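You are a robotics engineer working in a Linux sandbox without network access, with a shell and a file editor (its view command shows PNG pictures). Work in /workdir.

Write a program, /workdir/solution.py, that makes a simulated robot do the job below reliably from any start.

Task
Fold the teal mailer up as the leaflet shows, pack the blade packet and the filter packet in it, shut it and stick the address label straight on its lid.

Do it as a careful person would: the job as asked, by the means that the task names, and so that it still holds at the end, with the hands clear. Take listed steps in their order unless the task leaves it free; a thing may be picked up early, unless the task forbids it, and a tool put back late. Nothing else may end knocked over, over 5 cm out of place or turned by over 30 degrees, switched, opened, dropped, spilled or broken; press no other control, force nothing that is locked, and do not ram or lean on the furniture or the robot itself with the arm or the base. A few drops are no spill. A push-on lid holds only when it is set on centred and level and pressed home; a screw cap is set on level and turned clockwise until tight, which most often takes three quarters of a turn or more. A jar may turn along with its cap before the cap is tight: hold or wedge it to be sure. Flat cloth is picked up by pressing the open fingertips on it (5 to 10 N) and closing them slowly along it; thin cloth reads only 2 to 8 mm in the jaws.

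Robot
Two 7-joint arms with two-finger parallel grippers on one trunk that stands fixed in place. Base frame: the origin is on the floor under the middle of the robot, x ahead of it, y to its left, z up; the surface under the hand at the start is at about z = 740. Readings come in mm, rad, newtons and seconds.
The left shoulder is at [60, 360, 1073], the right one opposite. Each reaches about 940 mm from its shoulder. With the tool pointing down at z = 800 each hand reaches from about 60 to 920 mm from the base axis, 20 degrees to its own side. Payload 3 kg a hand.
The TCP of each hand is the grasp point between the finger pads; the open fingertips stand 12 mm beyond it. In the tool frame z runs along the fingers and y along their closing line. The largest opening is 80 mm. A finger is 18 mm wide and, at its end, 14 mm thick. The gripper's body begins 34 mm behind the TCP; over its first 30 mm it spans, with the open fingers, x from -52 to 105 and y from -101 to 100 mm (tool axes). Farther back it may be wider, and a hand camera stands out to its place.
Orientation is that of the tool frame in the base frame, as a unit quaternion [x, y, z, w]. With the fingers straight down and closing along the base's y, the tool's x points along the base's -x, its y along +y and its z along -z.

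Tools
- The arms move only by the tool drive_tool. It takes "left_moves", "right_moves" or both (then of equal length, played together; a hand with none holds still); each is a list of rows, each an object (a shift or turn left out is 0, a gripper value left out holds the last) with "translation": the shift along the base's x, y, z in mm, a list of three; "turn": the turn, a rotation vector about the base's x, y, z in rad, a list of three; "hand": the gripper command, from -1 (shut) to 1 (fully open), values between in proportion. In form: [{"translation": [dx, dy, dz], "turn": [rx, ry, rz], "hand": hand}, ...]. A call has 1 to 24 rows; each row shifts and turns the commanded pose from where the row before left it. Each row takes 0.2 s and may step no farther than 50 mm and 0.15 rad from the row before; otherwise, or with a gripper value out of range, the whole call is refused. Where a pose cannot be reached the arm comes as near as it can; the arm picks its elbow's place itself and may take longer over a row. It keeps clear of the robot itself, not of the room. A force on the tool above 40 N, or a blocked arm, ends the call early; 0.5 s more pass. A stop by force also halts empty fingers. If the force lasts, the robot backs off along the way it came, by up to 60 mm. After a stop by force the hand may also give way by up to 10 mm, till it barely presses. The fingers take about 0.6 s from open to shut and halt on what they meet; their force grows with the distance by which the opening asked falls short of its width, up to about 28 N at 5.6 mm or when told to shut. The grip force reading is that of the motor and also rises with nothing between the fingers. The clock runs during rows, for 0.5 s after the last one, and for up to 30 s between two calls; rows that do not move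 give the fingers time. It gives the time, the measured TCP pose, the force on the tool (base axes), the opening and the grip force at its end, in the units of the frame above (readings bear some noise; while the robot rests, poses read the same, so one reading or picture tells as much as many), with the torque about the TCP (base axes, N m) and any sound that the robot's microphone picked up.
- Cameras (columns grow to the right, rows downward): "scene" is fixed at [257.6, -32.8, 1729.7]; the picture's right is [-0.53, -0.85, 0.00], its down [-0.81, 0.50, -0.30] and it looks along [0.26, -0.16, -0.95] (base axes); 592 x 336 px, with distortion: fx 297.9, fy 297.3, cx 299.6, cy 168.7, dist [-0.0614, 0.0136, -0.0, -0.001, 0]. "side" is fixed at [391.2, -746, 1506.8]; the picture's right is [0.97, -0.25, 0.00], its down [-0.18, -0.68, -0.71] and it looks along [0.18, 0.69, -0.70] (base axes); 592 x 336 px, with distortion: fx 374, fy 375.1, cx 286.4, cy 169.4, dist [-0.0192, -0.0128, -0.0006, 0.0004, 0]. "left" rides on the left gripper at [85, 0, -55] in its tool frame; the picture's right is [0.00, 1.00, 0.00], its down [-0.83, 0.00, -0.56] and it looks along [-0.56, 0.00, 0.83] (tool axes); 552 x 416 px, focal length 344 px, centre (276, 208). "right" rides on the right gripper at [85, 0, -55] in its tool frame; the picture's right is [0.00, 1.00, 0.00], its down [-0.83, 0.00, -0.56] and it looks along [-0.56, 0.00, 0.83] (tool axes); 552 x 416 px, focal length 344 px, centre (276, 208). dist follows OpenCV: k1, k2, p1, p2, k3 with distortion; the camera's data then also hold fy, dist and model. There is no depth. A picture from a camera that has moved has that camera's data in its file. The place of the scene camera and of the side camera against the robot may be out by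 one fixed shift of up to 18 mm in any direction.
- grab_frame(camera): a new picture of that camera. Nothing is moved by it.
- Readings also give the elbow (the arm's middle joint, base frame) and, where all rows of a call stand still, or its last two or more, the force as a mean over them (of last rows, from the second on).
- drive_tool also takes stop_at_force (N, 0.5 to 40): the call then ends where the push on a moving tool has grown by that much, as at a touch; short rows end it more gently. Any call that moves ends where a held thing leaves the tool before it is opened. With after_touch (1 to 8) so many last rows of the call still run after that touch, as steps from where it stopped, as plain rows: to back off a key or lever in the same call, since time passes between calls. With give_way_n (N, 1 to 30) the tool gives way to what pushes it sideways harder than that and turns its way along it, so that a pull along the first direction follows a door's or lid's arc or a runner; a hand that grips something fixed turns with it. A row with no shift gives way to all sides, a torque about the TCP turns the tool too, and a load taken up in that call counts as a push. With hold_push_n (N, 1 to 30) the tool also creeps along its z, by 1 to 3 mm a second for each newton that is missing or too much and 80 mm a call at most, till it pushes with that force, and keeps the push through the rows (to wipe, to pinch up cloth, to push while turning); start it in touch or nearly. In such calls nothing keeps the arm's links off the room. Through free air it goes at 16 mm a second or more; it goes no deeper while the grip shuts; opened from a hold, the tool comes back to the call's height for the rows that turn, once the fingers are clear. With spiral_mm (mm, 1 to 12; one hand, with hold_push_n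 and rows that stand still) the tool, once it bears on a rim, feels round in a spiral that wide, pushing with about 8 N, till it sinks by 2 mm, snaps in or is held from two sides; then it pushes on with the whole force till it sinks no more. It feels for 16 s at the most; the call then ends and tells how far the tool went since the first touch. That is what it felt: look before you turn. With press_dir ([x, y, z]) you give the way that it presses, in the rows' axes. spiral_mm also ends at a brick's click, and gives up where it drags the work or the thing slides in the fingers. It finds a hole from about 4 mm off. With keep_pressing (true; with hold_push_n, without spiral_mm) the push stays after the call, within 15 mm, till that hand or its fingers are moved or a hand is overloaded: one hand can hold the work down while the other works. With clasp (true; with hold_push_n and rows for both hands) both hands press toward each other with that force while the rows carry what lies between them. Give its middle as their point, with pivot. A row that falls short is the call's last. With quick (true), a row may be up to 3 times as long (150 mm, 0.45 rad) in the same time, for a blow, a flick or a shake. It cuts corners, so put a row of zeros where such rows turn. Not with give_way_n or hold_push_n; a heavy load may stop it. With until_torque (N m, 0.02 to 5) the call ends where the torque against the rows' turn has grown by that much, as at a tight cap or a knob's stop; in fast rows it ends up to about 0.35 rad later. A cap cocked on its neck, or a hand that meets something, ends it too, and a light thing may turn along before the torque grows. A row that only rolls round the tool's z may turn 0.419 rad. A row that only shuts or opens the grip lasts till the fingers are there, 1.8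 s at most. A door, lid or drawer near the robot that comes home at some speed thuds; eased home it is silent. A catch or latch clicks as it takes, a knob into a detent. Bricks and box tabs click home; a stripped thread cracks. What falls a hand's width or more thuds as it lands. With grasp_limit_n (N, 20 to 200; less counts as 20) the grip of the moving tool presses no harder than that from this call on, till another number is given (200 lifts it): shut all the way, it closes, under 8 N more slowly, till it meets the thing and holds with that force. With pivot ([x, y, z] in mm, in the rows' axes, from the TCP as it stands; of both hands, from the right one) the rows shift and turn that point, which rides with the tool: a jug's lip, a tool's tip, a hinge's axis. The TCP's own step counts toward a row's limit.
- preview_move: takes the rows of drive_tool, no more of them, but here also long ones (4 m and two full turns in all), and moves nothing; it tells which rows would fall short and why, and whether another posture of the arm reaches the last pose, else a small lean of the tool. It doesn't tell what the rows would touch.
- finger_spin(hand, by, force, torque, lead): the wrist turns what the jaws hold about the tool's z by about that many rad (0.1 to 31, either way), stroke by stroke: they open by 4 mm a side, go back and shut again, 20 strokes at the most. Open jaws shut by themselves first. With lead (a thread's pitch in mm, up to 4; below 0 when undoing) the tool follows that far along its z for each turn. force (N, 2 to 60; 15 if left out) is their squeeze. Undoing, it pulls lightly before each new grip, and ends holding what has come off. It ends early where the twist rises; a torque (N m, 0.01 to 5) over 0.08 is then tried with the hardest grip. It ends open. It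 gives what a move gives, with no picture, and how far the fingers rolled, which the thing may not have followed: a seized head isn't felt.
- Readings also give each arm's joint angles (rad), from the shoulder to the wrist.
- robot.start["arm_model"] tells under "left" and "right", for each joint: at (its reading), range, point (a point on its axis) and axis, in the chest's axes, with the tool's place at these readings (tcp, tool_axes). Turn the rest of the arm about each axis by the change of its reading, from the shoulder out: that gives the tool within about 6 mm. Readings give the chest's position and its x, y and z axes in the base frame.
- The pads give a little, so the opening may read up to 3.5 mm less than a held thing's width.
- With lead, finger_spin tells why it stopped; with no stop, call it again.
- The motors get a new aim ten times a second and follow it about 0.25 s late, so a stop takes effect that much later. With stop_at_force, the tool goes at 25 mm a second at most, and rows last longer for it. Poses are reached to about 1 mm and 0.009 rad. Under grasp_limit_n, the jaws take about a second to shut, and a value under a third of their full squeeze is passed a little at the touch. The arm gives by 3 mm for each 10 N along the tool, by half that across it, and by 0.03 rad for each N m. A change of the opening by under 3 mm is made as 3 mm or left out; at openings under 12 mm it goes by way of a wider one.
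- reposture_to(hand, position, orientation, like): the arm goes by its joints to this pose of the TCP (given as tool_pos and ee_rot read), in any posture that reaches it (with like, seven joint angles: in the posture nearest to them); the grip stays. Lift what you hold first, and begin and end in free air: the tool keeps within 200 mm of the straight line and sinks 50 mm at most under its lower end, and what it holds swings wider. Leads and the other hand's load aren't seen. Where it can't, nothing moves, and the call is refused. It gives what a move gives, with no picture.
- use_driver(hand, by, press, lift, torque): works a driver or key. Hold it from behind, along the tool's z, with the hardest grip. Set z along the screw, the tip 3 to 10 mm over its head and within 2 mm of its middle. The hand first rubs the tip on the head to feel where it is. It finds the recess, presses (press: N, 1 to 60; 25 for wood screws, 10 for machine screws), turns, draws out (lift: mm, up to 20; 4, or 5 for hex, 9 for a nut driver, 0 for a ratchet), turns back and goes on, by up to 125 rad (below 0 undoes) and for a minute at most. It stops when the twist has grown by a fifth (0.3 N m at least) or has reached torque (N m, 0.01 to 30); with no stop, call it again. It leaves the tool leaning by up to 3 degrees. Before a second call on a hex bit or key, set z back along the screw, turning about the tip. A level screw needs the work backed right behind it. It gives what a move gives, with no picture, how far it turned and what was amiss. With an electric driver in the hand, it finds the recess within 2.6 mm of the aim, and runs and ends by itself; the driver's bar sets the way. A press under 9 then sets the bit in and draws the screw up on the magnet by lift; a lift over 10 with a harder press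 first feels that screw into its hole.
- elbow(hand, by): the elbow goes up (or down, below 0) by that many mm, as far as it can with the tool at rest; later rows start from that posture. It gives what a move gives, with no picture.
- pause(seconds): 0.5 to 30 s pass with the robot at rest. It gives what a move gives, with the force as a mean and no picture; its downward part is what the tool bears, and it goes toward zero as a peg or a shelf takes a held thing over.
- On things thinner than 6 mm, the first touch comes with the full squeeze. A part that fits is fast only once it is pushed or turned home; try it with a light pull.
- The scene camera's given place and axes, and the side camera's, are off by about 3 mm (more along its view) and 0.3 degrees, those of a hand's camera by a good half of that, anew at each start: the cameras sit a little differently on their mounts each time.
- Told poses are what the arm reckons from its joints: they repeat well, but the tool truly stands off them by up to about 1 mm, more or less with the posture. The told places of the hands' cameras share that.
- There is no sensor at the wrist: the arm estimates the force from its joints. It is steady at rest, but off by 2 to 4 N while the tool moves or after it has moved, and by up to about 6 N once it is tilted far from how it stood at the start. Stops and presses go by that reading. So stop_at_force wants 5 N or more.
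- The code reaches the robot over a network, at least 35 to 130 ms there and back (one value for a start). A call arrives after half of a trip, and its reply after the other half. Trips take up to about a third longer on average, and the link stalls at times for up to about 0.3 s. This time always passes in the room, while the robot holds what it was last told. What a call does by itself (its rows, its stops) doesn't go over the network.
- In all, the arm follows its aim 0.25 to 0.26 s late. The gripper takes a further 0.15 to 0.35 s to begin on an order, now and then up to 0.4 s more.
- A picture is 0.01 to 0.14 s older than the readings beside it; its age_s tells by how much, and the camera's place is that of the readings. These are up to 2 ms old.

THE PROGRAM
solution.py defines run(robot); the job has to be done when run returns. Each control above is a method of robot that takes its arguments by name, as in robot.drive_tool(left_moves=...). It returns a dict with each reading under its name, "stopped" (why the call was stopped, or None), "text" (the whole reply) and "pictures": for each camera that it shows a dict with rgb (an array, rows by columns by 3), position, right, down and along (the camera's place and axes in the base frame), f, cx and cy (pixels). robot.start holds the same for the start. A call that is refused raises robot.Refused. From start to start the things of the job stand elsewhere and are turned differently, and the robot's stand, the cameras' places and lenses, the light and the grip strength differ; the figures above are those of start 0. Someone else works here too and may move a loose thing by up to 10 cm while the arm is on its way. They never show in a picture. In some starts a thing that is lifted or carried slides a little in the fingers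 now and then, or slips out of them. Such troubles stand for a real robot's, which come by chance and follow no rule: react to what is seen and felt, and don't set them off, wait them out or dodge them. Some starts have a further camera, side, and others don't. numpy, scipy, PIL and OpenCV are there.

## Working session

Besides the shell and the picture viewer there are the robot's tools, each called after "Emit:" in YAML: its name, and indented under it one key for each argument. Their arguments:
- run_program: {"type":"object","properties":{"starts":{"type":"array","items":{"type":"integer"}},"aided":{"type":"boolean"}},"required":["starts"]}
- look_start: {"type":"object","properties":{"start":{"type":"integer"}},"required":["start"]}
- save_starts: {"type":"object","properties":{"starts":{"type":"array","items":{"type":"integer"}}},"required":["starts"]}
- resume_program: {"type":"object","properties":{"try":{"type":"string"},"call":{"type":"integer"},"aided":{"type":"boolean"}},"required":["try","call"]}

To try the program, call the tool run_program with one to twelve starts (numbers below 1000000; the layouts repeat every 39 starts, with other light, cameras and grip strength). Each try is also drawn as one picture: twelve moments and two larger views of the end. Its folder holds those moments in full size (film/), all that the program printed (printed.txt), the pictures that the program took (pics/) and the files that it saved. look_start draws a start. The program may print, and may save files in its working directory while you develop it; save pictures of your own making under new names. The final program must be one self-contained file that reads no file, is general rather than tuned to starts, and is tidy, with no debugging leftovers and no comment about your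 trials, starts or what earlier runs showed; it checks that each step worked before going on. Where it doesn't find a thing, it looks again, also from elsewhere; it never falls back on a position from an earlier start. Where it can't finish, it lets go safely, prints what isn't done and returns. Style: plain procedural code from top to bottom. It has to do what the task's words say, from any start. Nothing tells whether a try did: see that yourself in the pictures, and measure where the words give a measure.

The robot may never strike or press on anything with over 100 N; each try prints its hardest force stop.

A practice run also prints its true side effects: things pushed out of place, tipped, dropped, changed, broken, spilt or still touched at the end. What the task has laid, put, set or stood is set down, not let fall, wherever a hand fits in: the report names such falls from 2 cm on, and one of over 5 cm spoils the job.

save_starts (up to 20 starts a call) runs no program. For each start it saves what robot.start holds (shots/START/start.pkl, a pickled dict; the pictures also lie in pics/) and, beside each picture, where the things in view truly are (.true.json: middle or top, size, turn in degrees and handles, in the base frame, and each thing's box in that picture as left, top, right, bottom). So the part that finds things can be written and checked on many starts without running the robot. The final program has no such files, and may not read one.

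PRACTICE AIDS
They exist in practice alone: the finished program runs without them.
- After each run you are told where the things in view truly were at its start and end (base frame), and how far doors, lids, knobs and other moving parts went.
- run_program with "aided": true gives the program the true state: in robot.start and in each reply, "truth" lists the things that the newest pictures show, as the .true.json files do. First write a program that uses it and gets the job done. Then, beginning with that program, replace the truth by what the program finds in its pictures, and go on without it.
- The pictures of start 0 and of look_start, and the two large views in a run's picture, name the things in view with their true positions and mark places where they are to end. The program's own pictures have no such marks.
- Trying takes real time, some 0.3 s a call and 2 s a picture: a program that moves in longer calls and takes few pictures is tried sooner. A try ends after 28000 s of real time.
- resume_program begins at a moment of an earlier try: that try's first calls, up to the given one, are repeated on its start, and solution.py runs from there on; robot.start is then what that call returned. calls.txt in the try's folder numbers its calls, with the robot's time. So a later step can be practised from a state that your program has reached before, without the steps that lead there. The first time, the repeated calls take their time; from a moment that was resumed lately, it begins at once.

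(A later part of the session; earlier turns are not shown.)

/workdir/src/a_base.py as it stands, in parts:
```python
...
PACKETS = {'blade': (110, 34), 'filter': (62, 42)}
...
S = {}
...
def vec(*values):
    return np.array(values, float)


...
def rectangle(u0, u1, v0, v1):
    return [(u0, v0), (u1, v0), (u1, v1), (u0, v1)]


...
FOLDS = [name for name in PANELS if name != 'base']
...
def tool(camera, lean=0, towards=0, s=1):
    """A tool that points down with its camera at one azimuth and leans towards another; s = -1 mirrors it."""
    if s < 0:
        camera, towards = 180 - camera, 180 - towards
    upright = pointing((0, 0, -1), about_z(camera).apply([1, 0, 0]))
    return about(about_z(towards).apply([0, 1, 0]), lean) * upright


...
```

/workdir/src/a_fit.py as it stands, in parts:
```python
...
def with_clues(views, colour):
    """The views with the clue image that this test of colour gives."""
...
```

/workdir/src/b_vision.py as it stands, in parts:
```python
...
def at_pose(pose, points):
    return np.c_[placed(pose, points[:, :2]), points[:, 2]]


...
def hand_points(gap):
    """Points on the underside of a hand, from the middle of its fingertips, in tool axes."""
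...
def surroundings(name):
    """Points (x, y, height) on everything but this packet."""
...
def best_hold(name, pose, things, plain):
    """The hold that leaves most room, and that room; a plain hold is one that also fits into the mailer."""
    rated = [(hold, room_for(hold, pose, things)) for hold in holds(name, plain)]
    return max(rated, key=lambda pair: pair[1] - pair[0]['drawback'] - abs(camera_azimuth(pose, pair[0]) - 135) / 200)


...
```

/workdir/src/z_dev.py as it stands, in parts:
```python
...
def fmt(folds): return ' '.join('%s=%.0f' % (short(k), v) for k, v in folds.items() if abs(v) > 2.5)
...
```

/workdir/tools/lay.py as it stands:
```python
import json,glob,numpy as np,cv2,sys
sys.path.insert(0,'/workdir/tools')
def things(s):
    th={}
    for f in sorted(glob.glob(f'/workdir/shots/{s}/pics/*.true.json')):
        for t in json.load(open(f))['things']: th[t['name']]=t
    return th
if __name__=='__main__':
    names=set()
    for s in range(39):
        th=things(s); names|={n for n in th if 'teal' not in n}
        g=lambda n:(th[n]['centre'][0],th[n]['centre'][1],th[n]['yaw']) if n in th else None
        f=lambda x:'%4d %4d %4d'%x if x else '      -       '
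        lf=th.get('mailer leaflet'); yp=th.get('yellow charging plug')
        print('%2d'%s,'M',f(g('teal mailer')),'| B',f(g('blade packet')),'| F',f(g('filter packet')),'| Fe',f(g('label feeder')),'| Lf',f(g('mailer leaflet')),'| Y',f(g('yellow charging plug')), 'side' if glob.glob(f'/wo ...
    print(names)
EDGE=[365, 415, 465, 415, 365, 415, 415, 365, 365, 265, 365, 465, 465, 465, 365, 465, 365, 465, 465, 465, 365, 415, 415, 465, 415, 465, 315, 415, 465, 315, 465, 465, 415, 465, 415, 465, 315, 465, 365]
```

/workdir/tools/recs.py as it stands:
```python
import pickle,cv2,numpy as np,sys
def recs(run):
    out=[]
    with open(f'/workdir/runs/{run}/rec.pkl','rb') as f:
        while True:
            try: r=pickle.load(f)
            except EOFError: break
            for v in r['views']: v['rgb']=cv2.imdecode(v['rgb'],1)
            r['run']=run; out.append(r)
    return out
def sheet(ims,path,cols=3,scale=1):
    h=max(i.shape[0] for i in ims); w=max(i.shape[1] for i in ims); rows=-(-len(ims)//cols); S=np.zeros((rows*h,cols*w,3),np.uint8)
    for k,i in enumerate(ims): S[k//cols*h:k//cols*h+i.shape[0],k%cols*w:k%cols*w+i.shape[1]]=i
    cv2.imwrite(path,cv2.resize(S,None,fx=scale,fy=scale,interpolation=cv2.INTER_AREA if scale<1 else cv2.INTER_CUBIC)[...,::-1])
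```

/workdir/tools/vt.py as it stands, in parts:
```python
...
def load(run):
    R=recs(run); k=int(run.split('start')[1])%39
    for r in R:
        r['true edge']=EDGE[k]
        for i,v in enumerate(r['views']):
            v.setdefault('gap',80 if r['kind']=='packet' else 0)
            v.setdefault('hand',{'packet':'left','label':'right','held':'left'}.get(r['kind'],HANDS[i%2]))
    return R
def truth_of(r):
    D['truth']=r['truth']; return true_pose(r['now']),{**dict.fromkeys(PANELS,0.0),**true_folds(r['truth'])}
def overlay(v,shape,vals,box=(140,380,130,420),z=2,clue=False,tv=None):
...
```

Emit:
run_program:
  starts: [87,107,113,92]
  aided: true

```text
start 87: the program ran to its end; ended at 826 s after 371 calls; force stops 0; side effects: none; picture: runs/057_start87/film.png
truly, at the start (base frame, mm): teal mailer middle [422.0, -48.0, 741.0], turned -100.0 degrees; blade packet middle [518.0, 233.0, 748.0], turned -61.0 degrees; teal mailer inside top [426.0, -49.0, 743.0], turned -100.0 degrees; filter packet middle [640.0, 225.0, 748.0], turned 93.0 degrees; address label middle [580.0, -327.0, 815.0], turned -100.0 degrees; label feeder middle [624.0, -336.0, 777.0], turned -100.0 degrees; mailer leaflet middle [779.0, -90.0, 885.0], turned -90.0 degrees; teal mailer right lid wing middle [567.0, -174.0, 741.0], turned to 0.0 degrees (shut 90.0, open 0.0); teal mailer tuck flap middle [660.0, -92.0, 741.0], turned to -0.0 degrees (shut 90.0, open 0.0); teal mailer right back ear middle [483.0, -170.0, 741.0], turned to 0.0 degrees (shut 90.0, open 0.0); teal mailer lid middle [584.0, -78.0, 741.0], turned to -0.0 degrees (shut 90.0, open 0.0); yellow charging plug middle [524.0, 331.0, 746.0], turned -90.0 degrees; yellow charging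 plug middle [524.0, 379.0, 746.0], turned -90.0 degrees; red charging lead middle [403.0, 355.0, 743.0]; teal mailer left inner wall middle [455.0, 131.0, 741.0], turned to 0.0 degrees (shut 90.0, open 0.0); teal mailer back wall middle [504.0, -63.0, 741.0], turned to -0.0 degrees (shut 90.0, open 0.0)
truly, at the end (base frame, mm): teal mailer middle [496.0, -5.0, 741.0], turned 90.0 degrees; blade packet middle [341.0, 249.0, 748.0], turned 0.0 degrees; teal mailer inside top [492.0, -5.0, 743.0], turned 90.0 degrees; filter packet middle [557.0, 250.0, 748.0], turned 179.0 degrees; address label middle [580.0, -327.0, 815.0], turned -100.0 degrees; teal mailer left lid wing middle [371.0, -81.0, 814.0], turned to 92.8 degrees (shut 90.0, open 0.0); teal mailer right lid wing middle [370.0, 71.0, 814.0], turned to 90.9 degrees (shut 90.0, open 0.0); teal mailer left back ear middle [434.0, -114.0, 768.0], turned to -1.2 degrees (shut 90.0, open 0.0); teal mailer right back ear middle [455.0, 85.0, 775.0], turned to 78.0 degrees (shut 90.0, open 0.0); teal mailer left inner wall middle [497.0, -186.0, 742.0], turned to -0.0 degrees (shut 90.0, open 0.0); teal mailer right inner wall middle [494.0, 177.0, 742.0], turned to -0.0 degrees (shut 90.0, open 0.0); teal mailer left wall top middle [497.0, -155.0, 742.0], turned to -0.0 degrees (shut 90.0, open 0.0); teal mailer right wall top middle [495.0, 145.0, 742.0], turned to -0.0 degrees (shut 90.0, open 0.0); yellow charging plug middle [524.0, 331.0, 746.0], turned -90.0 degrees; teal mailer left front ear middle [561.0, -109.0, 770.0], turned to -31.0 degrees (shut 90.0, open 0.0); teal mailer right front ear middle [524.0, 83.0, 768.0], turned to 84.6 degrees (shut 90.0, open 0.0)
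truly, parts that move: teal mailer right lid wing turns from 90 (shut) to 0 (open) degrees: 0 at the start, 0 to 152.3 on the way, 90.9 at the end; teal mailer tuck flap turns from 90 (shut) to 0 (open) degrees: -0 at the start, -0 to 172 on the way, 103.4 at the end; teal mailer right back ear turns from 90 (shut) to 0 (open) degrees: 0 at the start, -1.3 to 135.1 on the way, 78 at the end; teal mailer lid turns from 90 (shut) to 0 (open) degrees: -0 at the start, -131.9 to 0.6 on the way, -77.9 at the end; teal mailer left inner wall turns from 90 (shut) to 0 (open) degrees: 0 at the start, 0 to 0 on the way, -0 at the end; teal mailer back wall turns from 90 (shut) to 0 (open) degrees: -0 at the start, -0.1 to 135.5 on the way, 73.2 at the end; teal mailer left wall top turns from 90 (shut) to 0 (open) degrees: 0 at the start, 0 to 0 on the way, -0 at the end; teal mailer left back ear turns from 90 (shut) to 0 (open) degrees: 0 at the start, -2.2 to 0.2 on the way, -1.2 at the end
f reach
85 144s ensure (355 -10 -91)  m0.73 fr=45 fe+=-30 fe-=-18 
   ! 93 fold_mailer/fold_at_edge:1122  ched as far as the arm can: row 10 (row 10: the arm would meet the robot's body; short by 11.0 mm and 0.0 rad)
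Trouble with folding the front: a pose was out of reach
104 186s ensure (355 -10 -91)   fr=5 fe+=-6 
   ! 112 fold_mailer/fold_at_edge:1122  ched as far as the arm can: row 10 (row 10: the arm would meet the robot's body; short by 11.0 mm and 0.0 rad)
Trouble with folding the front: a pose was out of reach
123 228s ensure (356 -10 -91)    
143 297s fold_at_edge (358 -10 -91) e(-2 3 0)  fr=92 fe+=-34 fe-=-28 
159 338s bring (512 -7 90) e(-2 3 0)   
   ! 167 fold_mailer/fold_at_edge:1122  ched as far as the arm can: row 10 (row 10: the arm would meet the robot's body; short by 11.0 mm and 0.0 rad)
Trouble with folding the tuck: a pose was out of reach
178 375s ensure (513 -7 90) e(-3 3 0)   
   ! 186 fold_mailer/fold_at_edge:1122  ched as far as the arm can: row 10 (row 10: the arm would meet the robot's body; short by 11.0 mm and 0.0 rad)
Trouble with folding the tuck: a pose was out of reach
197 415s ensure (513 -6 90) e(-3 3 0)   
   ! 205 fold_mailer/fold_at_edge:1122  roached as far as the arm can: row 9 (row 9: the arm would meet the robot's body; short by 4.0 mm and 0.0 rad)
Trouble with folding the tuck: a pose was out of reach
216 455s ensure (514 -6 90) e(-3 3 0)   
235 516s fold_at_edge (515 -6 90) e(-2 3 0)  tu=102 
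258 579s fold_wing (514 -7 90) e(-3 3 0)  w+=92 
281 642s fold_wing (514 -4 90) e(-2 3 0)  w-=97 
306 715s fold_back_wa (410 -12 90)   ba=73 li=-77 w-:100/93
320 744s bring (495 -2 90) e(-2 3 0)   w-:101/93
347 802s fold_ears (494 -2 91) e(-2 3 0)  fe+=81 be+=73 w-:101/93
Trouble with locking the left side wall: reposture_to was refused: it found no way there; nothing moved
353 812s ensure (494 -2 91) e(-2 3 0)   w-:102/93
Trouble with locking the left side wall: reposture_to was refused: it found no way there; nothing moved
359 816s ensure (494 -2 91) e(-2 3 0)   be+:71/78 w-:102/93
Trouble with locking the left side wall: reposture_to was refused: it found no way there; nothing moved
365 821s ensure (494 -2 91) e(-2 3 0)   be+:69/78 w-:102/93
Trouble with locking the left side wall: reposture_to was refused: it found no way there; nothing moved
371 826s ensure (494 -2 91) e(-2 3 0)   be+:68/78 w-:102/93
Stopped (gave up on locking the left side wall). Not done: folding the mailer, packing it, shutting it, labelling it.

start 107: the program ran to its end; ended at 1099 s after 539 calls; force stops 1, the hardest at 40 N; side effects: none; picture: runs/057_start107/film.png
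truly, at the start (base frame, mm): teal mailer middle [429.0, -145.0, 741.0], turned -70.0 degrees; blade packet middle [509.0, 182.0, 748.0], turned -150.0 degrees; teal mailer inside top [433.0, -143.0, 743.0], turned -70.0 degrees; filter packet middle [738.0, 165.0, 748.0], turned -116.0 degrees; address label middle [458.0, -463.0, 815.0], turned -66.0 degrees; label feeder middle [499.0, -444.0, 777.0], turned -66.0 degrees; teal mailer right inner wall middle [492.0, -315.0, 741.0], turned to 0.0 degrees (shut 90.0, open 0.0); teal mailer right wall top middle [481.0, -285.0, 741.0], turned to 0.0 degrees (shut 90.0, open 0.0); teal mailer right outer wall middle [470.0, -255.0, 741.0], turned to -0.0 degrees (shut 90.0, open 0.0); teal mailer right back ear middle [543.0, -218.0, 741.0], turned to 0.0 degrees (shut 90.0, open 0.0); teal mailer right lid wing middle [618.0, -180.0, 741.0], turned to 0.0 degrees (shut 90.0, open 0.0); teal mailer right front ear middle [390.0, -275.0, 741.0], turned to -0.0 degrees (shut 90.0, open 0.0); teal mailer left lid wing middle [550.0, 4.0, 741.0], turned to 0.0 degrees (shut 90.0, open 0.0); teal mailer tuck flap middle [656.0, -61.0, 741.0], turned to -0.0 degrees (shut 90.0, open 0.0); teal mailer back wall middle [507.0, -116.0, 741.0], turned to -0.0 degrees (shut 90.0, open 0.0); yellow charging plug middle [574.0, 281.0, 746.0], turned -90.0 degrees
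truly, at the end (base frame, mm): teal mailer middle [531.0, -24.0, 741.0], turned 91.0 degrees; blade packet middle [502.0, -28.0, 751.0], turned 91.0 degrees; teal mailer inside top [527.0, -25.0, 743.0], turned 91.0 degrees; filter packet middle [545.0, -26.0, 751.0], turned -89.0 degrees; address label middle [458.0, -463.0, 815.0], turned -66.0 degrees; teal mailer right lid wing middle [424.0, 50.0, 826.0], turned to 91.2 degrees (shut 90.0, open 0.0); teal mailer left lid wing middle [427.0, -103.0, 826.0], turned to 92.1 degrees (shut 90.0, open 0.0); teal mailer right wall top middle [529.0, 61.0, 800.0], turned to 89.8 degrees (shut 90.0, open 0.0); teal mailer left wall top middle [532.0, -110.0, 800.0], turned to 89.2 degrees (shut 90.0, open 0.0); teal mailer right outer wall middle [529.0, 64.0, 771.0], turned to 89.5 degrees (shut 90.0, open 0.0); teal mailer right back ear middle [498.0, 60.0, 769.0], turned to 89.5 degrees (shut 90.0, open 0.0); teal mailer right inner wall middle [529.0, 57.0, 771.0], turned to 89.5 degrees (shut 90.0, open 0.0); teal mailer left back ear middle [502.0, -110.0, 769.0], turned to 89.5 degrees (shut 90.0, open 0.0); teal mailer left outer wall middle [532.0, -113.0, 771.0], turned to 89.5 degrees (shut 90.0, open 0.0); label feeder middle [499.0, -444.0, 777.0], turned -66.0 degrees; red charging lead middle [453.0, 305.0, 743.0]
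truly, parts that move: teal mailer right inner wall turns from 90 (shut) to 0 (open) degrees: 0 at the start, -0.4 to 108.7 on the way, 89.5 at the end; teal mailer right wall top turns from 90 (shut) to 0 (open) degrees: 0 at the start, -0.5 to 99.2 on the way, 89.8 at the end; teal mailer right outer wall turns from 90 (shut) to 0 (open) degrees: -0 at the start, -1.7 to 90.5 on the way, 89.5 at the end; teal mailer right back ear turns from 90 (shut) to 0 (open) degrees: 0 at the start, -1.3 to 135 on the way, 89.5 at the end; teal mailer right lid wing turns from 90 (shut) to 0 (open) degrees: 0 at the start, 0 to 153.8 on the way, 91.2 at the end; teal mailer right front ear turns from 90 (shut) to 0 (open) degrees: -0 at the start, -50.1 to 149.3 on the way, 89.5 at the end; teal mailer left lid wing turns from 90 (shut) to 0 (open) degrees: 0 at the start, 0 to 156.4 on the way, 92.1 at the end; teal mailer tuck flap turns from 90 (shut) to 0 (open) degrees: -0 at the start, -0 to 172 on the way, 92.7 at the end
0 -0 0) mount [-0.6 -3.2] [0.2 0.9]
Trouble with making room by the filter packet: stopped in row 1 (left hand): the force on the tool changed by as much as was asked; the commanded pose now lies on the row's line, as far along as the tool got
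42 70s ensure (429 -145 -70)    
42 70s filter [741. 150. -25.] e(3 -15 -89) m0.85
45 78s filter [ 738.  166. -116.] e(-0 1 -0) m1.00
Trouble with making room by the filter packet: the packet is not in the fingers
61 98s ensure (429 -145 -70)    
61 98s filter unseen m0.00
Looking from elsewhere: the filter packet is not to be seen
85 137s run (429 -145 -70)    
90 144s bring_over_e (429 -143 -70)    
104 169s bring (399 -63 -91)    
124 229s fold_at_edge (402 -62 -91)   fr=92 fe+=-27 fe-=-25 
140 272s bring (555 -61 90)    
159 330s fold_at_edge (557 -61 90)   tu=105 
182 390s fold_wing (560 -61 89)   w+=93 
205 453s fold_wing (565 -64 89)   w-=97 
230 524s fold_back_wa (465 -60 90)   ba=73 li=-79 
244 552s bring (551 -40 90)    
272 611s fold_ears (551 -40 90)   fe+=85 be+=75 
306 680s fold_side (551 -41 89)  m0.73 ba=89 o+=88 t+=90 i+=90 be+:75/90
   ! 315 fold_ears/fold_back_ear:1209 stopped in row 5 (left hand): the force on the tool passed i 
Trouble with folding the right ears: stopped in row 5 (left hand): the force on the tool passed its limit at 40 N (the readings are from after the stop); the commanded pose is now the measured one
   ! 318 withdraw/rise:292 stopped in row 2 (right hand): the held thing left the tool; 
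While backing off: stopped in row 2 (right hand): the held thing left the tool; the commanded pose is now the measured one
326 715s ensure (549 -51 88)  m0.74 tu=122 be+=90 
353 776s fold_ears (550 -52 88)  m0.74 fe-=87 be-=80 
367 803s bring (549 29 90)  m0.75  
400 863s fold_side (550 29 90)   o-=88 t-=90 i-=90 be-:81/90
414 890s bring (529 -41 90)  m0.72  
439 934s pack (529 -41 90)    
439 934s blade [502. -61. -91.] e(-0 -18 -1) m0.66
459 966s pack (528 -40 90)    
459 966s filter [546. -37. -90.] e(1 5 0) m0.97
Trouble with shutting the lid: the card is not between the fingers
479 999s ensure (528 -37 90)    
Trouble with shutting the lid: the card is not between the fingers
499 1032s ensure (529 -32 90)    
Trouble with shutting the lid: the card is not between the fingers
519 1065s ensure (530 -28 91)    
Trouble with shutting the lid: the card is not between the fingers
539 1099s ensure (530 -24 91)  m0.67  
Stopped (gave up on shutting the lid). Not done: shutting it, labelling it.

start 113: the program ran to its end; ended at 1133 s after 545 calls; force stops 0; side effects: none; picture: runs/057_start113/film.png
truly, at the start (base frame, mm): teal mailer middle [678.0, -31.0, 741.0], turned 37.0 degrees; blade packet middle [574.0, 271.0, 748.0], turned -27.0 degrees; teal mailer inside top [676.0, -28.0, 743.0], turned 37.0 degrees; filter packet middle [719.0, 303.0, 748.0], turned 62.0 degrees; address label middle [574.0, -268.0, 815.0], turned -89.0 degrees; label feeder middle [619.0, -267.0, 777.0], turned -89.0 degrees; teal mailer left inner wall middle [534.0, -142.0, 741.0], turned to 0.0 degrees (shut 90.0, open 0.0); teal mailer left front ear middle [641.0, -162.0, 741.0], turned to -0.0 degrees (shut 90.0, open 0.0); teal mailer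 left wall top middle [559.0, -122.0, 741.0], turned to 0.0 degrees (shut 90.0, open 0.0); teal mailer left outer wall middle [585.0, -103.0, 741.0], turned to -0.0 degrees (shut 90.0, open 0.0); teal mailer right lid wing middle [656.0, 159.0, 741.0], turned to 0.0 degrees (shut 90.0, open 0.0); teal mailer tuck flap middle [531.0, 161.0, 741.0], turned to -0.0 degrees (shut 90.0, open 0.0); teal mailer left back ear middle [542.0, -33.0, 741.0], turned to 0.0 degrees (shut 90.0, open 0.0); teal mailer lid middle [578.0, 99.0, 741.0], turned to -0.0 degrees (shut 90.0, open 0.0); teal mailer front wall middle [728.0, -97.0, 741.0], turned to 0.0 degrees (shut 90.0, open 0.0); red charging lead middle [603.0, 455.0, 743.0]
truly, at the end (base frame, mm): teal mailer middle [530.0, -39.0, 741.0], turned 86.0 degrees; blade packet middle [497.0, -38.0, 751.0], turned -94.0 degrees; teal mailer inside top [526.0, -39.0, 743.0], turned 86.0 degrees; filter packet middle [540.0, -37.0, 751.0], turned 87.0 degrees; address label middle [527.0, -18.0, 799.0], turned -94.0 degrees; label feeder middle [619.0, -267.0, 777.0], turned -89.0 degrees; teal mailer left wall top middle [524.0, -124.0, 800.0], turned to 89.3 degrees (shut 90.0, open 0.0); teal mailer right wall top middle [535.0, 46.0, 800.0], turned to 90.0 degrees (shut 90.0, open 0.0); teal mailer left outer wall middle [524.0, -127.0, 771.0], turned to 89.5 degrees (shut 90.0, open 0.0); teal mailer left lid wing middle [524.0, -115.0, 776.0], turned to 91.7 degrees (shut 90.0, open 0.0); teal mailer right outer wall middle [535.0, 49.0, 771.0], turned to 89.5 degrees (shut 90.0, open 0.0); teal mailer left inner wall middle [524.0, -120.0, 771.0], turned to 90.0 degrees (shut 90.0, open 0.0); teal mailer left front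 ear middle [555.0, -126.0, 769.0], turned to 89.5 degrees (shut 90.0, open 0.0); teal mailer right lid wing middle [534.0, 38.0, 776.0], turned to 88.9 degrees (shut 90.0, open 0.0); teal mailer left back ear middle [495.0, -122.0, 769.0], turned to 89.5 degrees (shut 90.0, open 0.0); teal mailer right inner wall middle [535.0, 42.0, 771.0], turned to 89.3 degrees (shut 90.0, open 0.0)
truly, parts that move: teal mailer left inner wall turns from 90 (shut) to 0 (open) degrees: 0 at the start, 0 to 104.6 on the way, 90 at the end; teal mailer left front ear turns from 90 (shut) to 0 (open) degrees: -0 at the start, -44.9 to 150.8 on the way, 89.5 at the end; teal mailer left wall top turns from 90 (shut) to 0 (open) degrees: 0 at the start, 0 to 99.1 on the way, 89.3 at the end; teal mailer left outer wall turns from 90 (shut) to 0 (open) degrees: -0 at the start, -0.1 to 90.5 on the way, 89.5 at the end; teal mailer right lid wing turns from 90 (shut) to 0 (open) degrees: 0 at the start, 0 to 154.4 on the way, 88.9 at the end; teal mailer tuck flap turns from 90 (shut) to 0 (open) degrees: -0 at the start, -17.9 to 169.9 on the way, 88.3 at the end; teal mailer left back ear turns from 90 (shut) to 0 (open) degrees: 0 at the start, -1.2 to 135.5 on the way, 89.5 at the end; teal mailer lid turns from 90 (shut) to 0 (open) degrees: -0 at the start, -130.8 to 91.5 on the way, 91.3 at the end
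11 18s edge 463 [675. -29.  37.] e(-3 2 0) mount [-0.3  0.2] [-1.  -4.3]
16 30s blade unseen m0.00
48 76s run (675 -30 38) e(-3 1 0)   
53 84s bring_over_e (677 -29 37)    
67 110s bring (703 79 88) e(-3 1 -0)   
86 167s fold_at_edge (704 80 88) e(-3 2 -0)  tu=102 
102 207s bring (544 88 -90)    
122 267s fold_at_edge (546 87 -90)   fr=91 fe+=-25 fe-=-23 
138 309s bring (702 89 90)    
161 365s fold_wing (706 93 91) e(-3 2 0)  w+=92 
184 424s fold_wing (708 94 91) e(-3 2 0)  w-=97 
209 490s fold_back_wa (612 86 90)   ba=73 li=-76 
223 518s bring (549 54 90)    
250 574s fold_ears (547 54 90)   fe+=84 be+=75 
284 640s fold_side (544 54 90) e(-3 2 0)  ba=88 o+=87 t+=90 i+=90 be+:75/90
311 699s fold_ears (543 54 90) e(-3 1 -0)  be+=90 fe-=90 be-=80 
325 727s bring (548 185 90) e(-3 2 0) m0.75  
358 784s fold_side (546 187 91) e(-4 2 0) m0.68 o-=90 t-=86 i-=86 be-:80/90
372 813s bring (531 -38 90) e(-4 1 -0) m0.71 be-=90 
377 822s blade unseen m0.00
397 858s pack (531 -38 90) e(-4 1 -0) m0.72  
397 858s blade unseen m0.53
Looking from elsewhere: the blade packet is not to be seen
400 866s blade [ 532.   33. -180.] e(29 73 -89) m0.86
403 875s blade unseen m0.39
405 876s blade unseen m0.00
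Trouble with packing the blade packet: stopped in row 1 (left hand): the force on the tool changed by as much as was asked; the commanded pose now lies on the row's line, as far along as the tool got
415 890s ensure (528 -38 91) e(-4 1 -0)   
415 890s blade [ 499.  -18. -269.] e(-1 22 -0) m0.60
435 925s pack (528 -37 91) e(-4 1 -0)   
435 925s filter [541. -30.  91.] e(-2 6 0) m1.00
470 1006s shut_lid (526 -37 86)   li=84 tu=90 
486 1041s held [-0. -1.  0.] m0.75
500 1072s lay_label (526 -36 86) e(-2 3 -0)   
500 1072s on lid e(-3 0 2) m1.00
545 1132s dab_label (528 -36 86) e(-2 3 -0)   
The mailer is folded, packed, shut and labelled.

start 92: the program ran to its end; ended at 1109 s after 551 calls; force stops 0; side effects: none; picture: runs/057_start92/film.png
truly, at the start (base frame, mm): teal mailer middle [528.0, -49.0, 741.0], turned -119.0 degrees; blade packet middle [746.0, 119.0, 748.0], turned 57.0 degrees; teal mailer inside top [532.0, -50.0, 743.0], turned -119.0 degrees; filter packet middle [526.0, 199.0, 748.0], turned 109.0 degrees; address label middle [556.0, -402.0, 815.0], turned -95.0 degrees; yellow charging plug middle [624.0, 331.0, 746.0], turned -90.0 degrees; teal mailer left inner wall middle [616.0, 110.0, 741.0], turned to 0.0 degrees (shut 90.0, open 0.0); label feeder middle [602.0, -406.0, 777.0], turned -95.0 degrees; teal mailer left wall top middle [601.0, 83.0, 741.0], turned to 0.0 degrees (shut 90.0, open 0.0); yellow charging plug middle [624.0, 379.0, 746.0], turned -90.0 degrees; red charging lead middle [503.0, 355.0, 743.0]; teal mailer left front ear middle [509.0, 86.0, 741.0], turned to -0.0 degrees (shut 90.0, open 0.0); teal mailer left outer wall middle [585.0, 54.0, 741.0], turned to -0.0 degrees (shut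 90.0, open 0.0); teal mailer right lid wing middle [625.0, -214.0, 741.0], turned to 0.0 degrees (shut 90.0, open 0.0); yellow charging plug middle [624.0, 439.0, 746.0], turned -90.0 degrees; teal mailer left back ear middle [652.0, 7.0, 741.0], turned to 0.0 degrees (shut 90.0, open 0.0)
truly, at the end (base frame, mm): teal mailer middle [536.0, -42.0, 741.0], turned 86.0 degrees; blade packet middle [506.0, -41.0, 751.0], turned 86.0 degrees; teal mailer inside top [532.0, -42.0, 743.0], turned 86.0 degrees; filter packet middle [549.0, -44.0, 751.0], turned 85.0 degrees; address label middle [537.0, -22.0, 799.0], turned -94.0 degrees; teal mailer left wall top middle [530.0, -127.0, 800.0], turned to 84.7 degrees (shut 90.0, open 0.0); teal mailer right wall top middle [542.0, 43.0, 799.0], turned to 93.7 degrees (shut 90.0, open 0.0); label feeder middle [601.0, -406.0, 777.0], turned -95.0 degrees; teal mailer left outer wall middle [530.0, -131.0, 771.0], turned to 89.5 degrees (shut 90.0, open 0.0); teal mailer left lid wing middle [530.0, -119.0, 776.0], turned to 89.7 degrees (shut 90.0, open 0.0); teal mailer right outer wall middle [542.0, 46.0, 771.0], turned to 89.5 degrees (shut 90.0, open 0.0); teal mailer right lid wing middle [541.0, 35.0, 776.0], turned to 88.9 degrees (shut 90.0, open 0.0); teal mailer left inner wall middle [530.0, -124.0, 772.0], turned to 94.6 degrees (shut 90.0, open 0.0); teal mailer left front ear middle [561.0, -129.0, 769.0], turned to 89.5 degrees (shut 90.0, open 0.0); teal mailer right back ear middle [512.0, 45.0, 769.0], turned to 89.5 degrees (shut 90.0, open 0.0); teal mailer right inner wall middle [542.0, 39.0, 771.0], turned to 85.6 degrees (shut 90.0, open 0.0)
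truly, parts that move: teal mailer left inner wall turns from 90 (shut) to 0 (open) degrees: 0 at the start, 0 to 107.9 on the way, 94.6 at the end; teal mailer left wall top turns from 90 (shut) to 0 (open) degrees: 0 at the start, 0 to 99.2 on the way, 84.7 at the end; teal mailer left front ear turns from 90 (shut) to 0 (open) degrees: -0 at the start, -53.7 to 151.2 on the way, 89.5 at the end; teal mailer left outer wall turns from 90 (shut) to 0 (open) degrees: -0 at the start, -0 to 90.5 on the way, 89.5 at the end; teal mailer right lid wing turns from 90 (shut) to 0 (open) degrees: 0 at the start, 0 to 153.7 on the way, 88.9 at the end; teal mailer left back ear turns from 90 (shut) to 0 (open) degrees: 0 at the start, -0.9 to 135 on the way, 89.5 at the end; teal mailer right back ear turns from 90 (shut) to 0 (open) degrees: 0 at the start, -0.9 to 135.2 on the way, 89.5 at the end; teal mailer lid turns from 90 (shut) to 0 (open) degrees: -0 at the start, -130.7 to 91.5 on the way, 91.3 at the end
11 17s edge 365 [ 529.  -50. -119.] e(0 -1 -0) mount [-1.4 -0.7] [-0.5  0.5]
48 82s run (529 -50 -119)    
53 89s bring_over_e (529 -50 -119)    
65 107s bring (549 -4 -116)    
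70 114s bring_over_e (548 -4 -116)    
84 139s bring (450 -46 -89)    
104 198s fold_at_edge (452 -45 -90)   fr=92 fe+=-28 fe-=-29 
120 240s bring (607 -50 90)    
139 297s fold_at_edge (609 -50 90)   tu=105 
162 356s fold_wing (613 -52 89)   w+=94 
185 414s fold_wing (618 -53 89)   w-=94 
210 479s fold_back_wa (516 -47 90)   ba=73 li=-74 
224 505s bring (550 -40 90)    
252 561s fold_ears (552 -41 90)   fe+=85 be+=77 w+:91/84
286 625s fold_side (554 -41 90)   ba=88 o+=88 t+=87 i+=87 tu:94/102 be+:77/90
313 684s fold_ears (556 -43 90)  m0.71 be+=90 fe-=87 be-:2/78
Trouble with folding the right ears: the card is not between the fingers
333 717s ensure (557 -43 90)  m0.74 be-=79 
347 745s bring (551 52 90)    
382 808s fold_side (552 54 90)   tu=117 o-=87 t-=90 i-=90 be-:80/90
396 834s bring (535 -40 90)  m0.73 be-=90 
421 875s pack (535 -40 90)    
421 875s blade [508. -62.  90.] e(1 -22 -0) m0.67
441 905s pack (535 -40 90)    
476 986s shut_lid (535 -42 86)   li=101 tu=90 
492 1020s held [-0. -1.  1.] m0.76
506 1050s lay_label (535 -41 86)    
506 1050s on lid e(0 -1 2) m1.00
551 1108s dab_label (537 -42 86)    
The mailer is folded, packed, shut and labelled.
```

```bash
cd /workdir; sed -n 1122p solution.py; sed -n 1209p solution.py; grep -n "^7[0-9] \|^13[0-4] " runs/057_start87/log.txt | cut -d: -f2- | cut -c1-260 | tail -14; tools/L 057_start87 347 350; echo; tools/L 057_start107 26 36 150;  tools/L 057_start107 43 54 150; tools/L 057_start107 312 318 200; tools/L 057_start107 463 470 110
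```

```text
    move({hand: at(entry, low)}, step=12)
    move({hand: at(p, R, 0)}, rest=4)
71 120s fold_at_edge/hold_down:334 | r(13 28 31) F(1 2 1) g79.7 q0.9,0.6,-0.2,2.0,0.6,1.2,0.2 | box(2 2) y-91 z2 t0 |  
72 122s fold_at_edge/hold_down:335 | r(12 28 12) F(0 2 2) g79.7 q0.9,0.7,-0.2,2.0,0.6,1.2,0.2 | box(2 2) y-91 z2 t0 |  
73 124s hold_down/press:278 | r(11 29 9) F(5 -4 24) g79.7 q0.9,0.7,-0.2,2.0,0.6,1.2,0.2 | box(2 2) y-91 z1 t0 |  
74 127s fold_mailer/fold_at_edge:1122 | l(-32 -118 -9) F(-2 -1 -2) g0.0 q1.6,0.5,-0.4,2.6,-1.7,0.5,-0.2 | r(11 29 9) F(5 -3 24) g79.7 q0.9,0.7,-0.2,2.0,0.6,1.2,0.2 | box(2 2) y-91 z1 t0 |   left hand out of reach, approached as far as the arm can: row 10 (row 
75 128s let_go/grip:282 | r(11 29 9) F(5 -3 24) g79.7 q0.9,0.7,-0.2,2.0,0.6,1.2,0.2 | box(2 2) y-91 z1 t0 |  
76 129s withdraw/let_go:313 | r(13 82 61) F(1 2 0) g79.7 q0.8,0.7,-0.3,1.8,0.5,1.4,0.3 | box(2 3) y-91 z2 t0 |  
77 131s withdraw/rise:292 | r(12 82 200) F(1 3 -0) g79.7 q0.8,0.4,-0.3,1.8,0.5,1.6,0.4 | box(2 3) y-91 z2 t0 |  
78 132s let_go/grip:282 | l(-32 -118 -10) F(-1 -1 -1) g0.0 q1.6,0.5,-0.4,2.6,-1.7,0.5,-0.2 | box(2 3) y-91 z2 t0 |  
79 133s withdraw/let_go:313 | l(-32 -166 54) F(-3 -1 -2) g0.0 q1.7,0.2,-0.3,2.7,-1.4,0.6,-0.4 | box(2 3) y-91 z2 t0 |  
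130 251s hold_down/press:278 | r(12 28 9) F(5 -3 25) g79.7 q0.9,0.7,-0.2,2.0,0.6,1.2,0.2 | box(2 2) y-91 z1 t0 |  
131 254s fold_mailer/fold_at_edge:1122 | l(-32 -109 -21) F(-1 -2 -1) g0.0 q1.6,0.5,-0.4,2.5,-1.7,0.5,-0.1 | r(12 28 9) F(4 -3 25) g79.7 q0.9,0.7,-0.2,2.0,0.6,1.2,0.2 | box(2 2) y-91 z1 t0 |  
132 257s fold_at_edge/sweep:1116 | l(-32 -87 35) F(-3 -5 -5) g0.0 q1.6,0.3,-0.4,2.6,-1.7,0.6,-0.3 | r(12 29 10) F(2 -0 24) g79.7 q0.9,0.7,-0.2,2.0,0.6,1.2,0.2 | box(2 4) y-91 z6 t4 | fr=43 ba=4 
133 261s fold_at_edge/sweep:1116 | l(-31 -23 35) F(0 -3 2) g0.0 q1.5,0.4,-0.5,2.5,-1.8,0.5,-0.3 | r(12 30 9) F(2 -1 25) g79.7 q0.9,0.7,-0.2,2.0,0.6,1.2,0.2 | box(2 4) y-91 z1 t0 | fr=132 
134 264s fold_at_edge/sweep:1116 | l(-31 -15 27) F(-4 -9 17) g0.0 q1.5,0.4,-0.5,2.5,-1.8,0.5,-0.3 | r(12 30 9) F(2 -0 25) g79.7 q0.9,0.7,-0.2,2.0,0.6,1.2,0.2 | box(2 4) y-91 z1 t0 | fr=148 fe+=-32 fe-=-32 
348 arrive/repose:297 REFUSED reposture_to was refused: it found no way there; nothing moved
349 810s stand_by/repose:297 | l(240 42 310) F(-1 -0 -0) g80.0 | box(-3 -2) y90 z1 t0 | fe+=85 be+=78 w+=91 fe-=-31 w-=93 
350 810s stand_by/repose:297 | r(-240 48 310) F(-1 -1 -1) g79.7 | box(-3 -2) y90 z1 t0 | fe+=85 be+=78 w+=91 fe-=-31 w-=93 

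27 50s repose/rise:292 | l(0 1 199) F(-1 -0 -1) g79.4 | box(39 -347) y-70 z1 t0 |  
28 52s stand_by/repose:297 | l(210 -38 310) F(0 0 -1) g79.4 | box(39 -346) y-70 z1 t0 |  
29 56s come_over/travel:1337 | l(-1 -0 133) F(-0 -2 -0) g79.4 | box(-412 141) y-70 z1 t0 |  
31 57s come_over/travel:1337 | l(-1 -0 54) F(1 -3 0) g79.4 | box(-416 139) y-70 z1 t0 |  
33 59s move_aside/take_packet:1370 | l(-1 -0 32) F(0 -2 -2) g79.4 | box(-416 139) y-70 z1 t0 |  
34 61s move_aside/take_packet:1371 | l(-0 -0 12) F(-0 -0 -0) g79.4 | box(-416 139) y-70 z1 t0 |  stopped in row 1 (left hand): the force on the tool c
35 62s let_go/grip:282 | l(-0 -0 12) F(-0 -0 -0) g79.4 | box(-416 139) y-70 z1 t0 |  
36 64s withdraw/let_go:313 | l(-18 -0 90) F(0 -2 -1) g79.4 | box(-415 139) y-70 z1 t0 |  
43 74s stand_by/repose:297 | l(-218 263 310) F(0 -2 -2) g79.4 | box(-0 1) y-70 z1 t0 |  
44 78s come_over/travel:1337 | l(-0 1 135) F(1 -1 -0) g79.4 | box(-157 -399) y-70 z1 t0 |  
46 80s take_packet/come_over:1355 | l(-1 1 134) F(1 -1 -0) g79.4 | box(-157 -399) y-70 z1 t0 |  
47 81s come_over/travel:1337 | l(-0 -1 133) F(1 2 -0) g79.4 | box(416 -139) y-70 z1 t0 |  
49 83s come_over/travel:1337 | l(-0 -0 54) F(0 1 -1) g79.4 | box(416 -139) y-70 z1 t0 |  
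51 84s move_aside/take_packet:1370 | l(-0 -1 32) F(0 2 0) g79.4 | box(416 -139) y-70 z1 t0 |  
52 86s move_aside/take_packet:1371 | l(-0 0 12) F(-0 -1 7) g79.0 | box(416 -139) y-70 z1 t0 |  
53 88s take_packet/grip:282 | l(1 2 17) F(1 2 12) g0.0 | box(416 -139) y-70 z1 t0 |  
54 90s let_go/grip:282 | l(1 2 17) F(1 2 13) g0.0 | box(416 -139) y-70 z1 t0 |  
312 696s arrive/repose:297 | l(52 -54 35) F(-1 3 10) g2.7 | r(-174 55 200) F(-0 1 -1) g79.8 | box(1 -0) y89 z2 t0 | fr=90 ba=89 li=-78 fe+=90 be+=90 o+=90 t+=89 i+=90 w+=92 fe-=-27 w-=93 
313 697s fold_back_ear/arrive:307 | l(52 -54 35) F(-2 3 10) g2.7 | r(-114 54 119) F(-0 -1 2) g55.9 | box(1 -0) y89 z2 t0 | fr=90 ba=89 li=-78 fe+=90 be+=90 o+=90 t+=89 i+=90 w-=93 
314 699s fold_ears/fold_back_ear:1208 | l(52 -55 35) F(-2 3 10) g2.7 | r(-114 54 39) F(1 0 1) g55.9 | box(1 -0) y89 z2 t0 | fr=90 fe+=90 be+=90 o+=90 t+=89 i+=90 w-=93 
315 700s fold_ears/fold_back_ear:1209 | l(51 -54 35) F(0 2 0) g2.7 | r(-115 55 39) F(1 -1 2) g2.3 | box(1 0) y89 z2 t0 | fr=90 fe+=90 be+=89 o+=90 t+=89 i+=90 w-=92 stopped in row 5 (left hand): the f
316 702s let_go/grip:282 | l(51 -54 35) F(-1 2 -0) g2.7 | r(-115 55 39) F(2 -1 1) g2.3 | box(0 0) y89 z2 t0 | fr=90 fe+=90 be+=89 o+=90 t+=89 i+=90 w-=92 
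317 703s withdraw/let_go:313 | l(46 -53 41) F(-9 6 12) g3.0 | r(-124 59 118) F(8 -2 -2) g3.4 | box(-7 1) y90 z34 t22 | fr=88 fe+=89 be+=89 o+=90 t+=89 i+=90 be-=-6 w-=92 
318 705s withdraw/rise:292 | l(51 -55 41) F(0 2 2) g2.7 | r(-126 60 187) F(1 1 -0) g1.5 | box(-2 -2) y88 z34 t22 | fr=89 ba=87 fe+=90 be+=89 o+=90 t+=89 i+=90 w-=92 stopped in row 2 (right hand): the 
463 976s raise_lid/press:278 | l(79 -35 68) F(0 6 16) g0.0 | box(-0 -2) y90 z1 t0 | fr=90 ba=89 li=-84 fe+=90 
464 978s arrive/repose:297 | l(79 -35 68) F(-0 6 14) g0.0 | r(-63 92 200) F(-1 1 -0) g79.4 | box(-0 -2) y90 z1
465 979s raise_lid/arrive:307 | l(79 -35 68) F(-0 5 16) g0.0 | r(-42 93 124) F(0 0 1) g49.4 | box(-0 -2) y90 z
466 982s shut_lid/raise_lid:1472 | l(79 -35 68) F(0 7 17) g0.0 | r(-31 134 89) F(-1 -1 3) g20.5 | box(-0 -2) y
467 983s shut_lid/raise_lid:1473 | l(79 -35 68) F(-0 6 17) g0.0 | r(-29 139 84) F(-7 -7 17) g20.5 | box(-0 -2)
468 985s raise_lid/grip:282 | l(79 -35 68) F(0 6 17) g0.0 | r(-29 139 84) F(-7 -7 16) g0.0 | box(-0 -2) y90 z1
469 986s let_go/grip:282 | l(79 -35 68) F(0 6 17) g0.0 | r(-29 139 84) F(-6 -7 16) g0.0 | box(0 -2) y90 z1 t0 
470 987s withdraw/let_go:313 | l(79 -36 68) F(-1 4 14) g0.0 | r(-45 87 134) F(1 2 0) g0.0 | box(0 -1) y89 z1 t
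```

```bash
cd /workdir; cat > /tmp/t4.py <<'E'
exec(open('/workdir/tools/vt.py').read())
ims=[]
for run,ns in (('057_start113',(16,377,397,400)),('057_start107',(42,)),):
    for r in load(run):
        if r['kind']=='packet' and r['n'] in ns:
            S.update(r['S']); v=with_clues(r['views'],white_or_green if r['name']=='blade' else orange)[0]
            ims+=[v['rgb'],np.dstack([np.uint8(127+127*v['clue'])]*3)]
sheet(ims,'/workdir/out/a.png',4,0.8)
E
OMP_NUM_THREADS=1 python /tmp/t4.py
```

```text
(no output)
```

View /workdir/out/a.png

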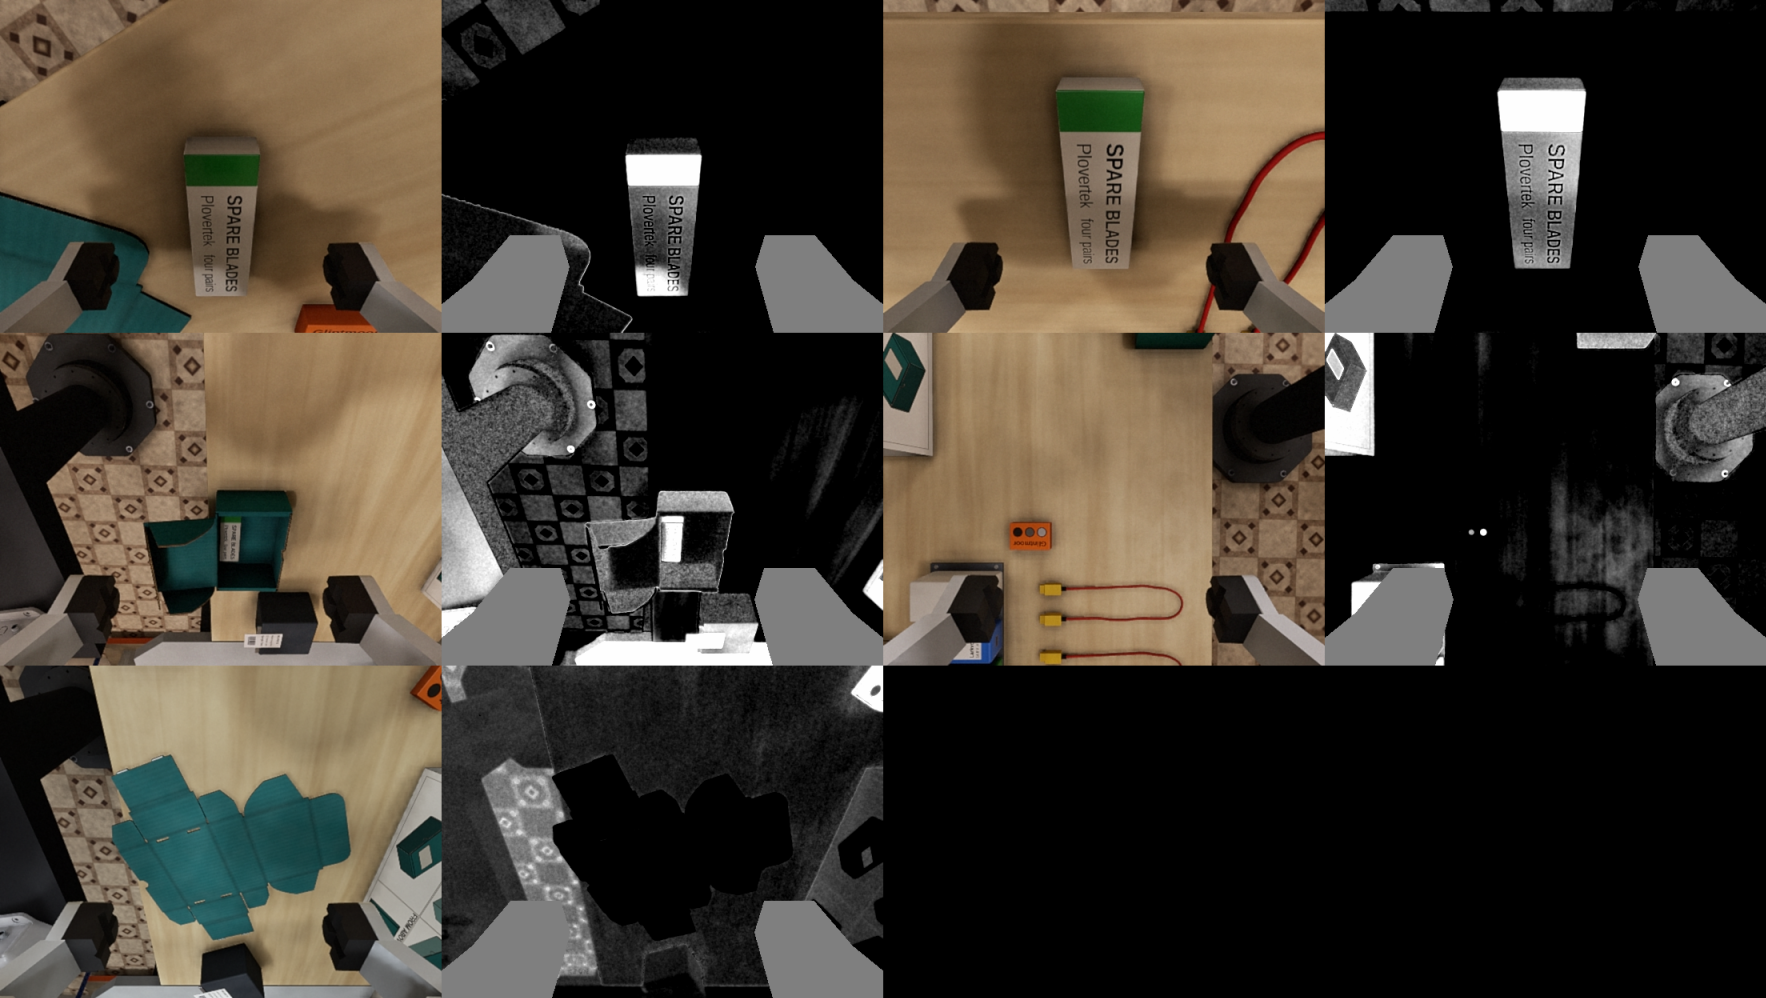

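```bash
cd /workdir; cat > /tmp/t5.py <<'E'
exec(open('/workdir/tools/vt.py').read())
R=load('057_start107'); ims=[R[0]['views'][0]['rgb']]
r=[r for r in R if r['kind']=='packet' and r['n']==32][0]; S.update(r['S']); n='filter'; pose=S['pose'][n]; th=surroundings(n)
g,rm=best_hold(n,pose,th,False); print(g,rm,S['edge'],pose)
im=np.full((416,552,3),255,np.uint8); px=lambda p:(int((p[0]-S['edge'])*1.5-250),int(p[1]*1.5-30))
for p in S['clutter']: cv2.circle(im,px(p),3,(255,150,0) if p[2]<14 else (200,0,0) if p[2]<70 else (0,0,0),-1)
for p in at_pose(pose,tool(g['turn'],*g['lean']).apply(hand_points(g['gap']))+g['spot']): cv2.circle(im,px(p),1,(0,0,255),-1)
cv2.polylines(im,[np.int32([px(p) for p in at_pose(pose,np.c_[rectangle(*np.outer(PACKETS[n],(-.5,.5)).ravel()),np.zeros(4)])])],True,(0,160,0),2)
ims+=[im,r['views'][0]['rgb'],[r for r in R if r['kind']=='packet' and r['n']==50][0]['views'][0]['rgb']]
r=[r for r in R if r['kind']=='mailer' and r['n']==459][0]; S.update(r['S']); pose,folds=truth_of(r); print(fmt(S['folds']),'|',fmt(folds))
for v in with_clues(r['views'],teal):
    ims.append(overlay(v,mailer_shape,vec(*S['pose']['mailer'],*[S['folds'][k] for k in FOLDS]),(180,340,160,380),2.5 and 3,False,vec(*pose,*[folds[k] for k in FOLDS])))
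sheet(ims,'/workdir/out/a.png',3,0.9)
E
OMP_NUM_THREADS=1 python /tmp/t5.py
```

```text
{'spot': array([0.        , 0.        , 8.16666667]), 'turn': 90, 'lean': (13, 180), 'width': 62, 'gap': 80, 'drawback': 3.25} 10.057689020230224 314.91030164485653 [737.9653606  166.24616055  63.63536689]
fr=88 ba=90 li=-85 tu=133 fe+=90 be+=90 o+=87 t+=91 i+=90 w+=92 fe-=90 be-=90 o-=88 t-=90 i-=90 w-=94 | fr=90 ba=89 li=-84 tu=103 fe+=90 be+=90 o+=90 t+=89 i+=90 w+=91 fe-=90 be-=90 o-=90 t-=89 i-=90 w-=92
```

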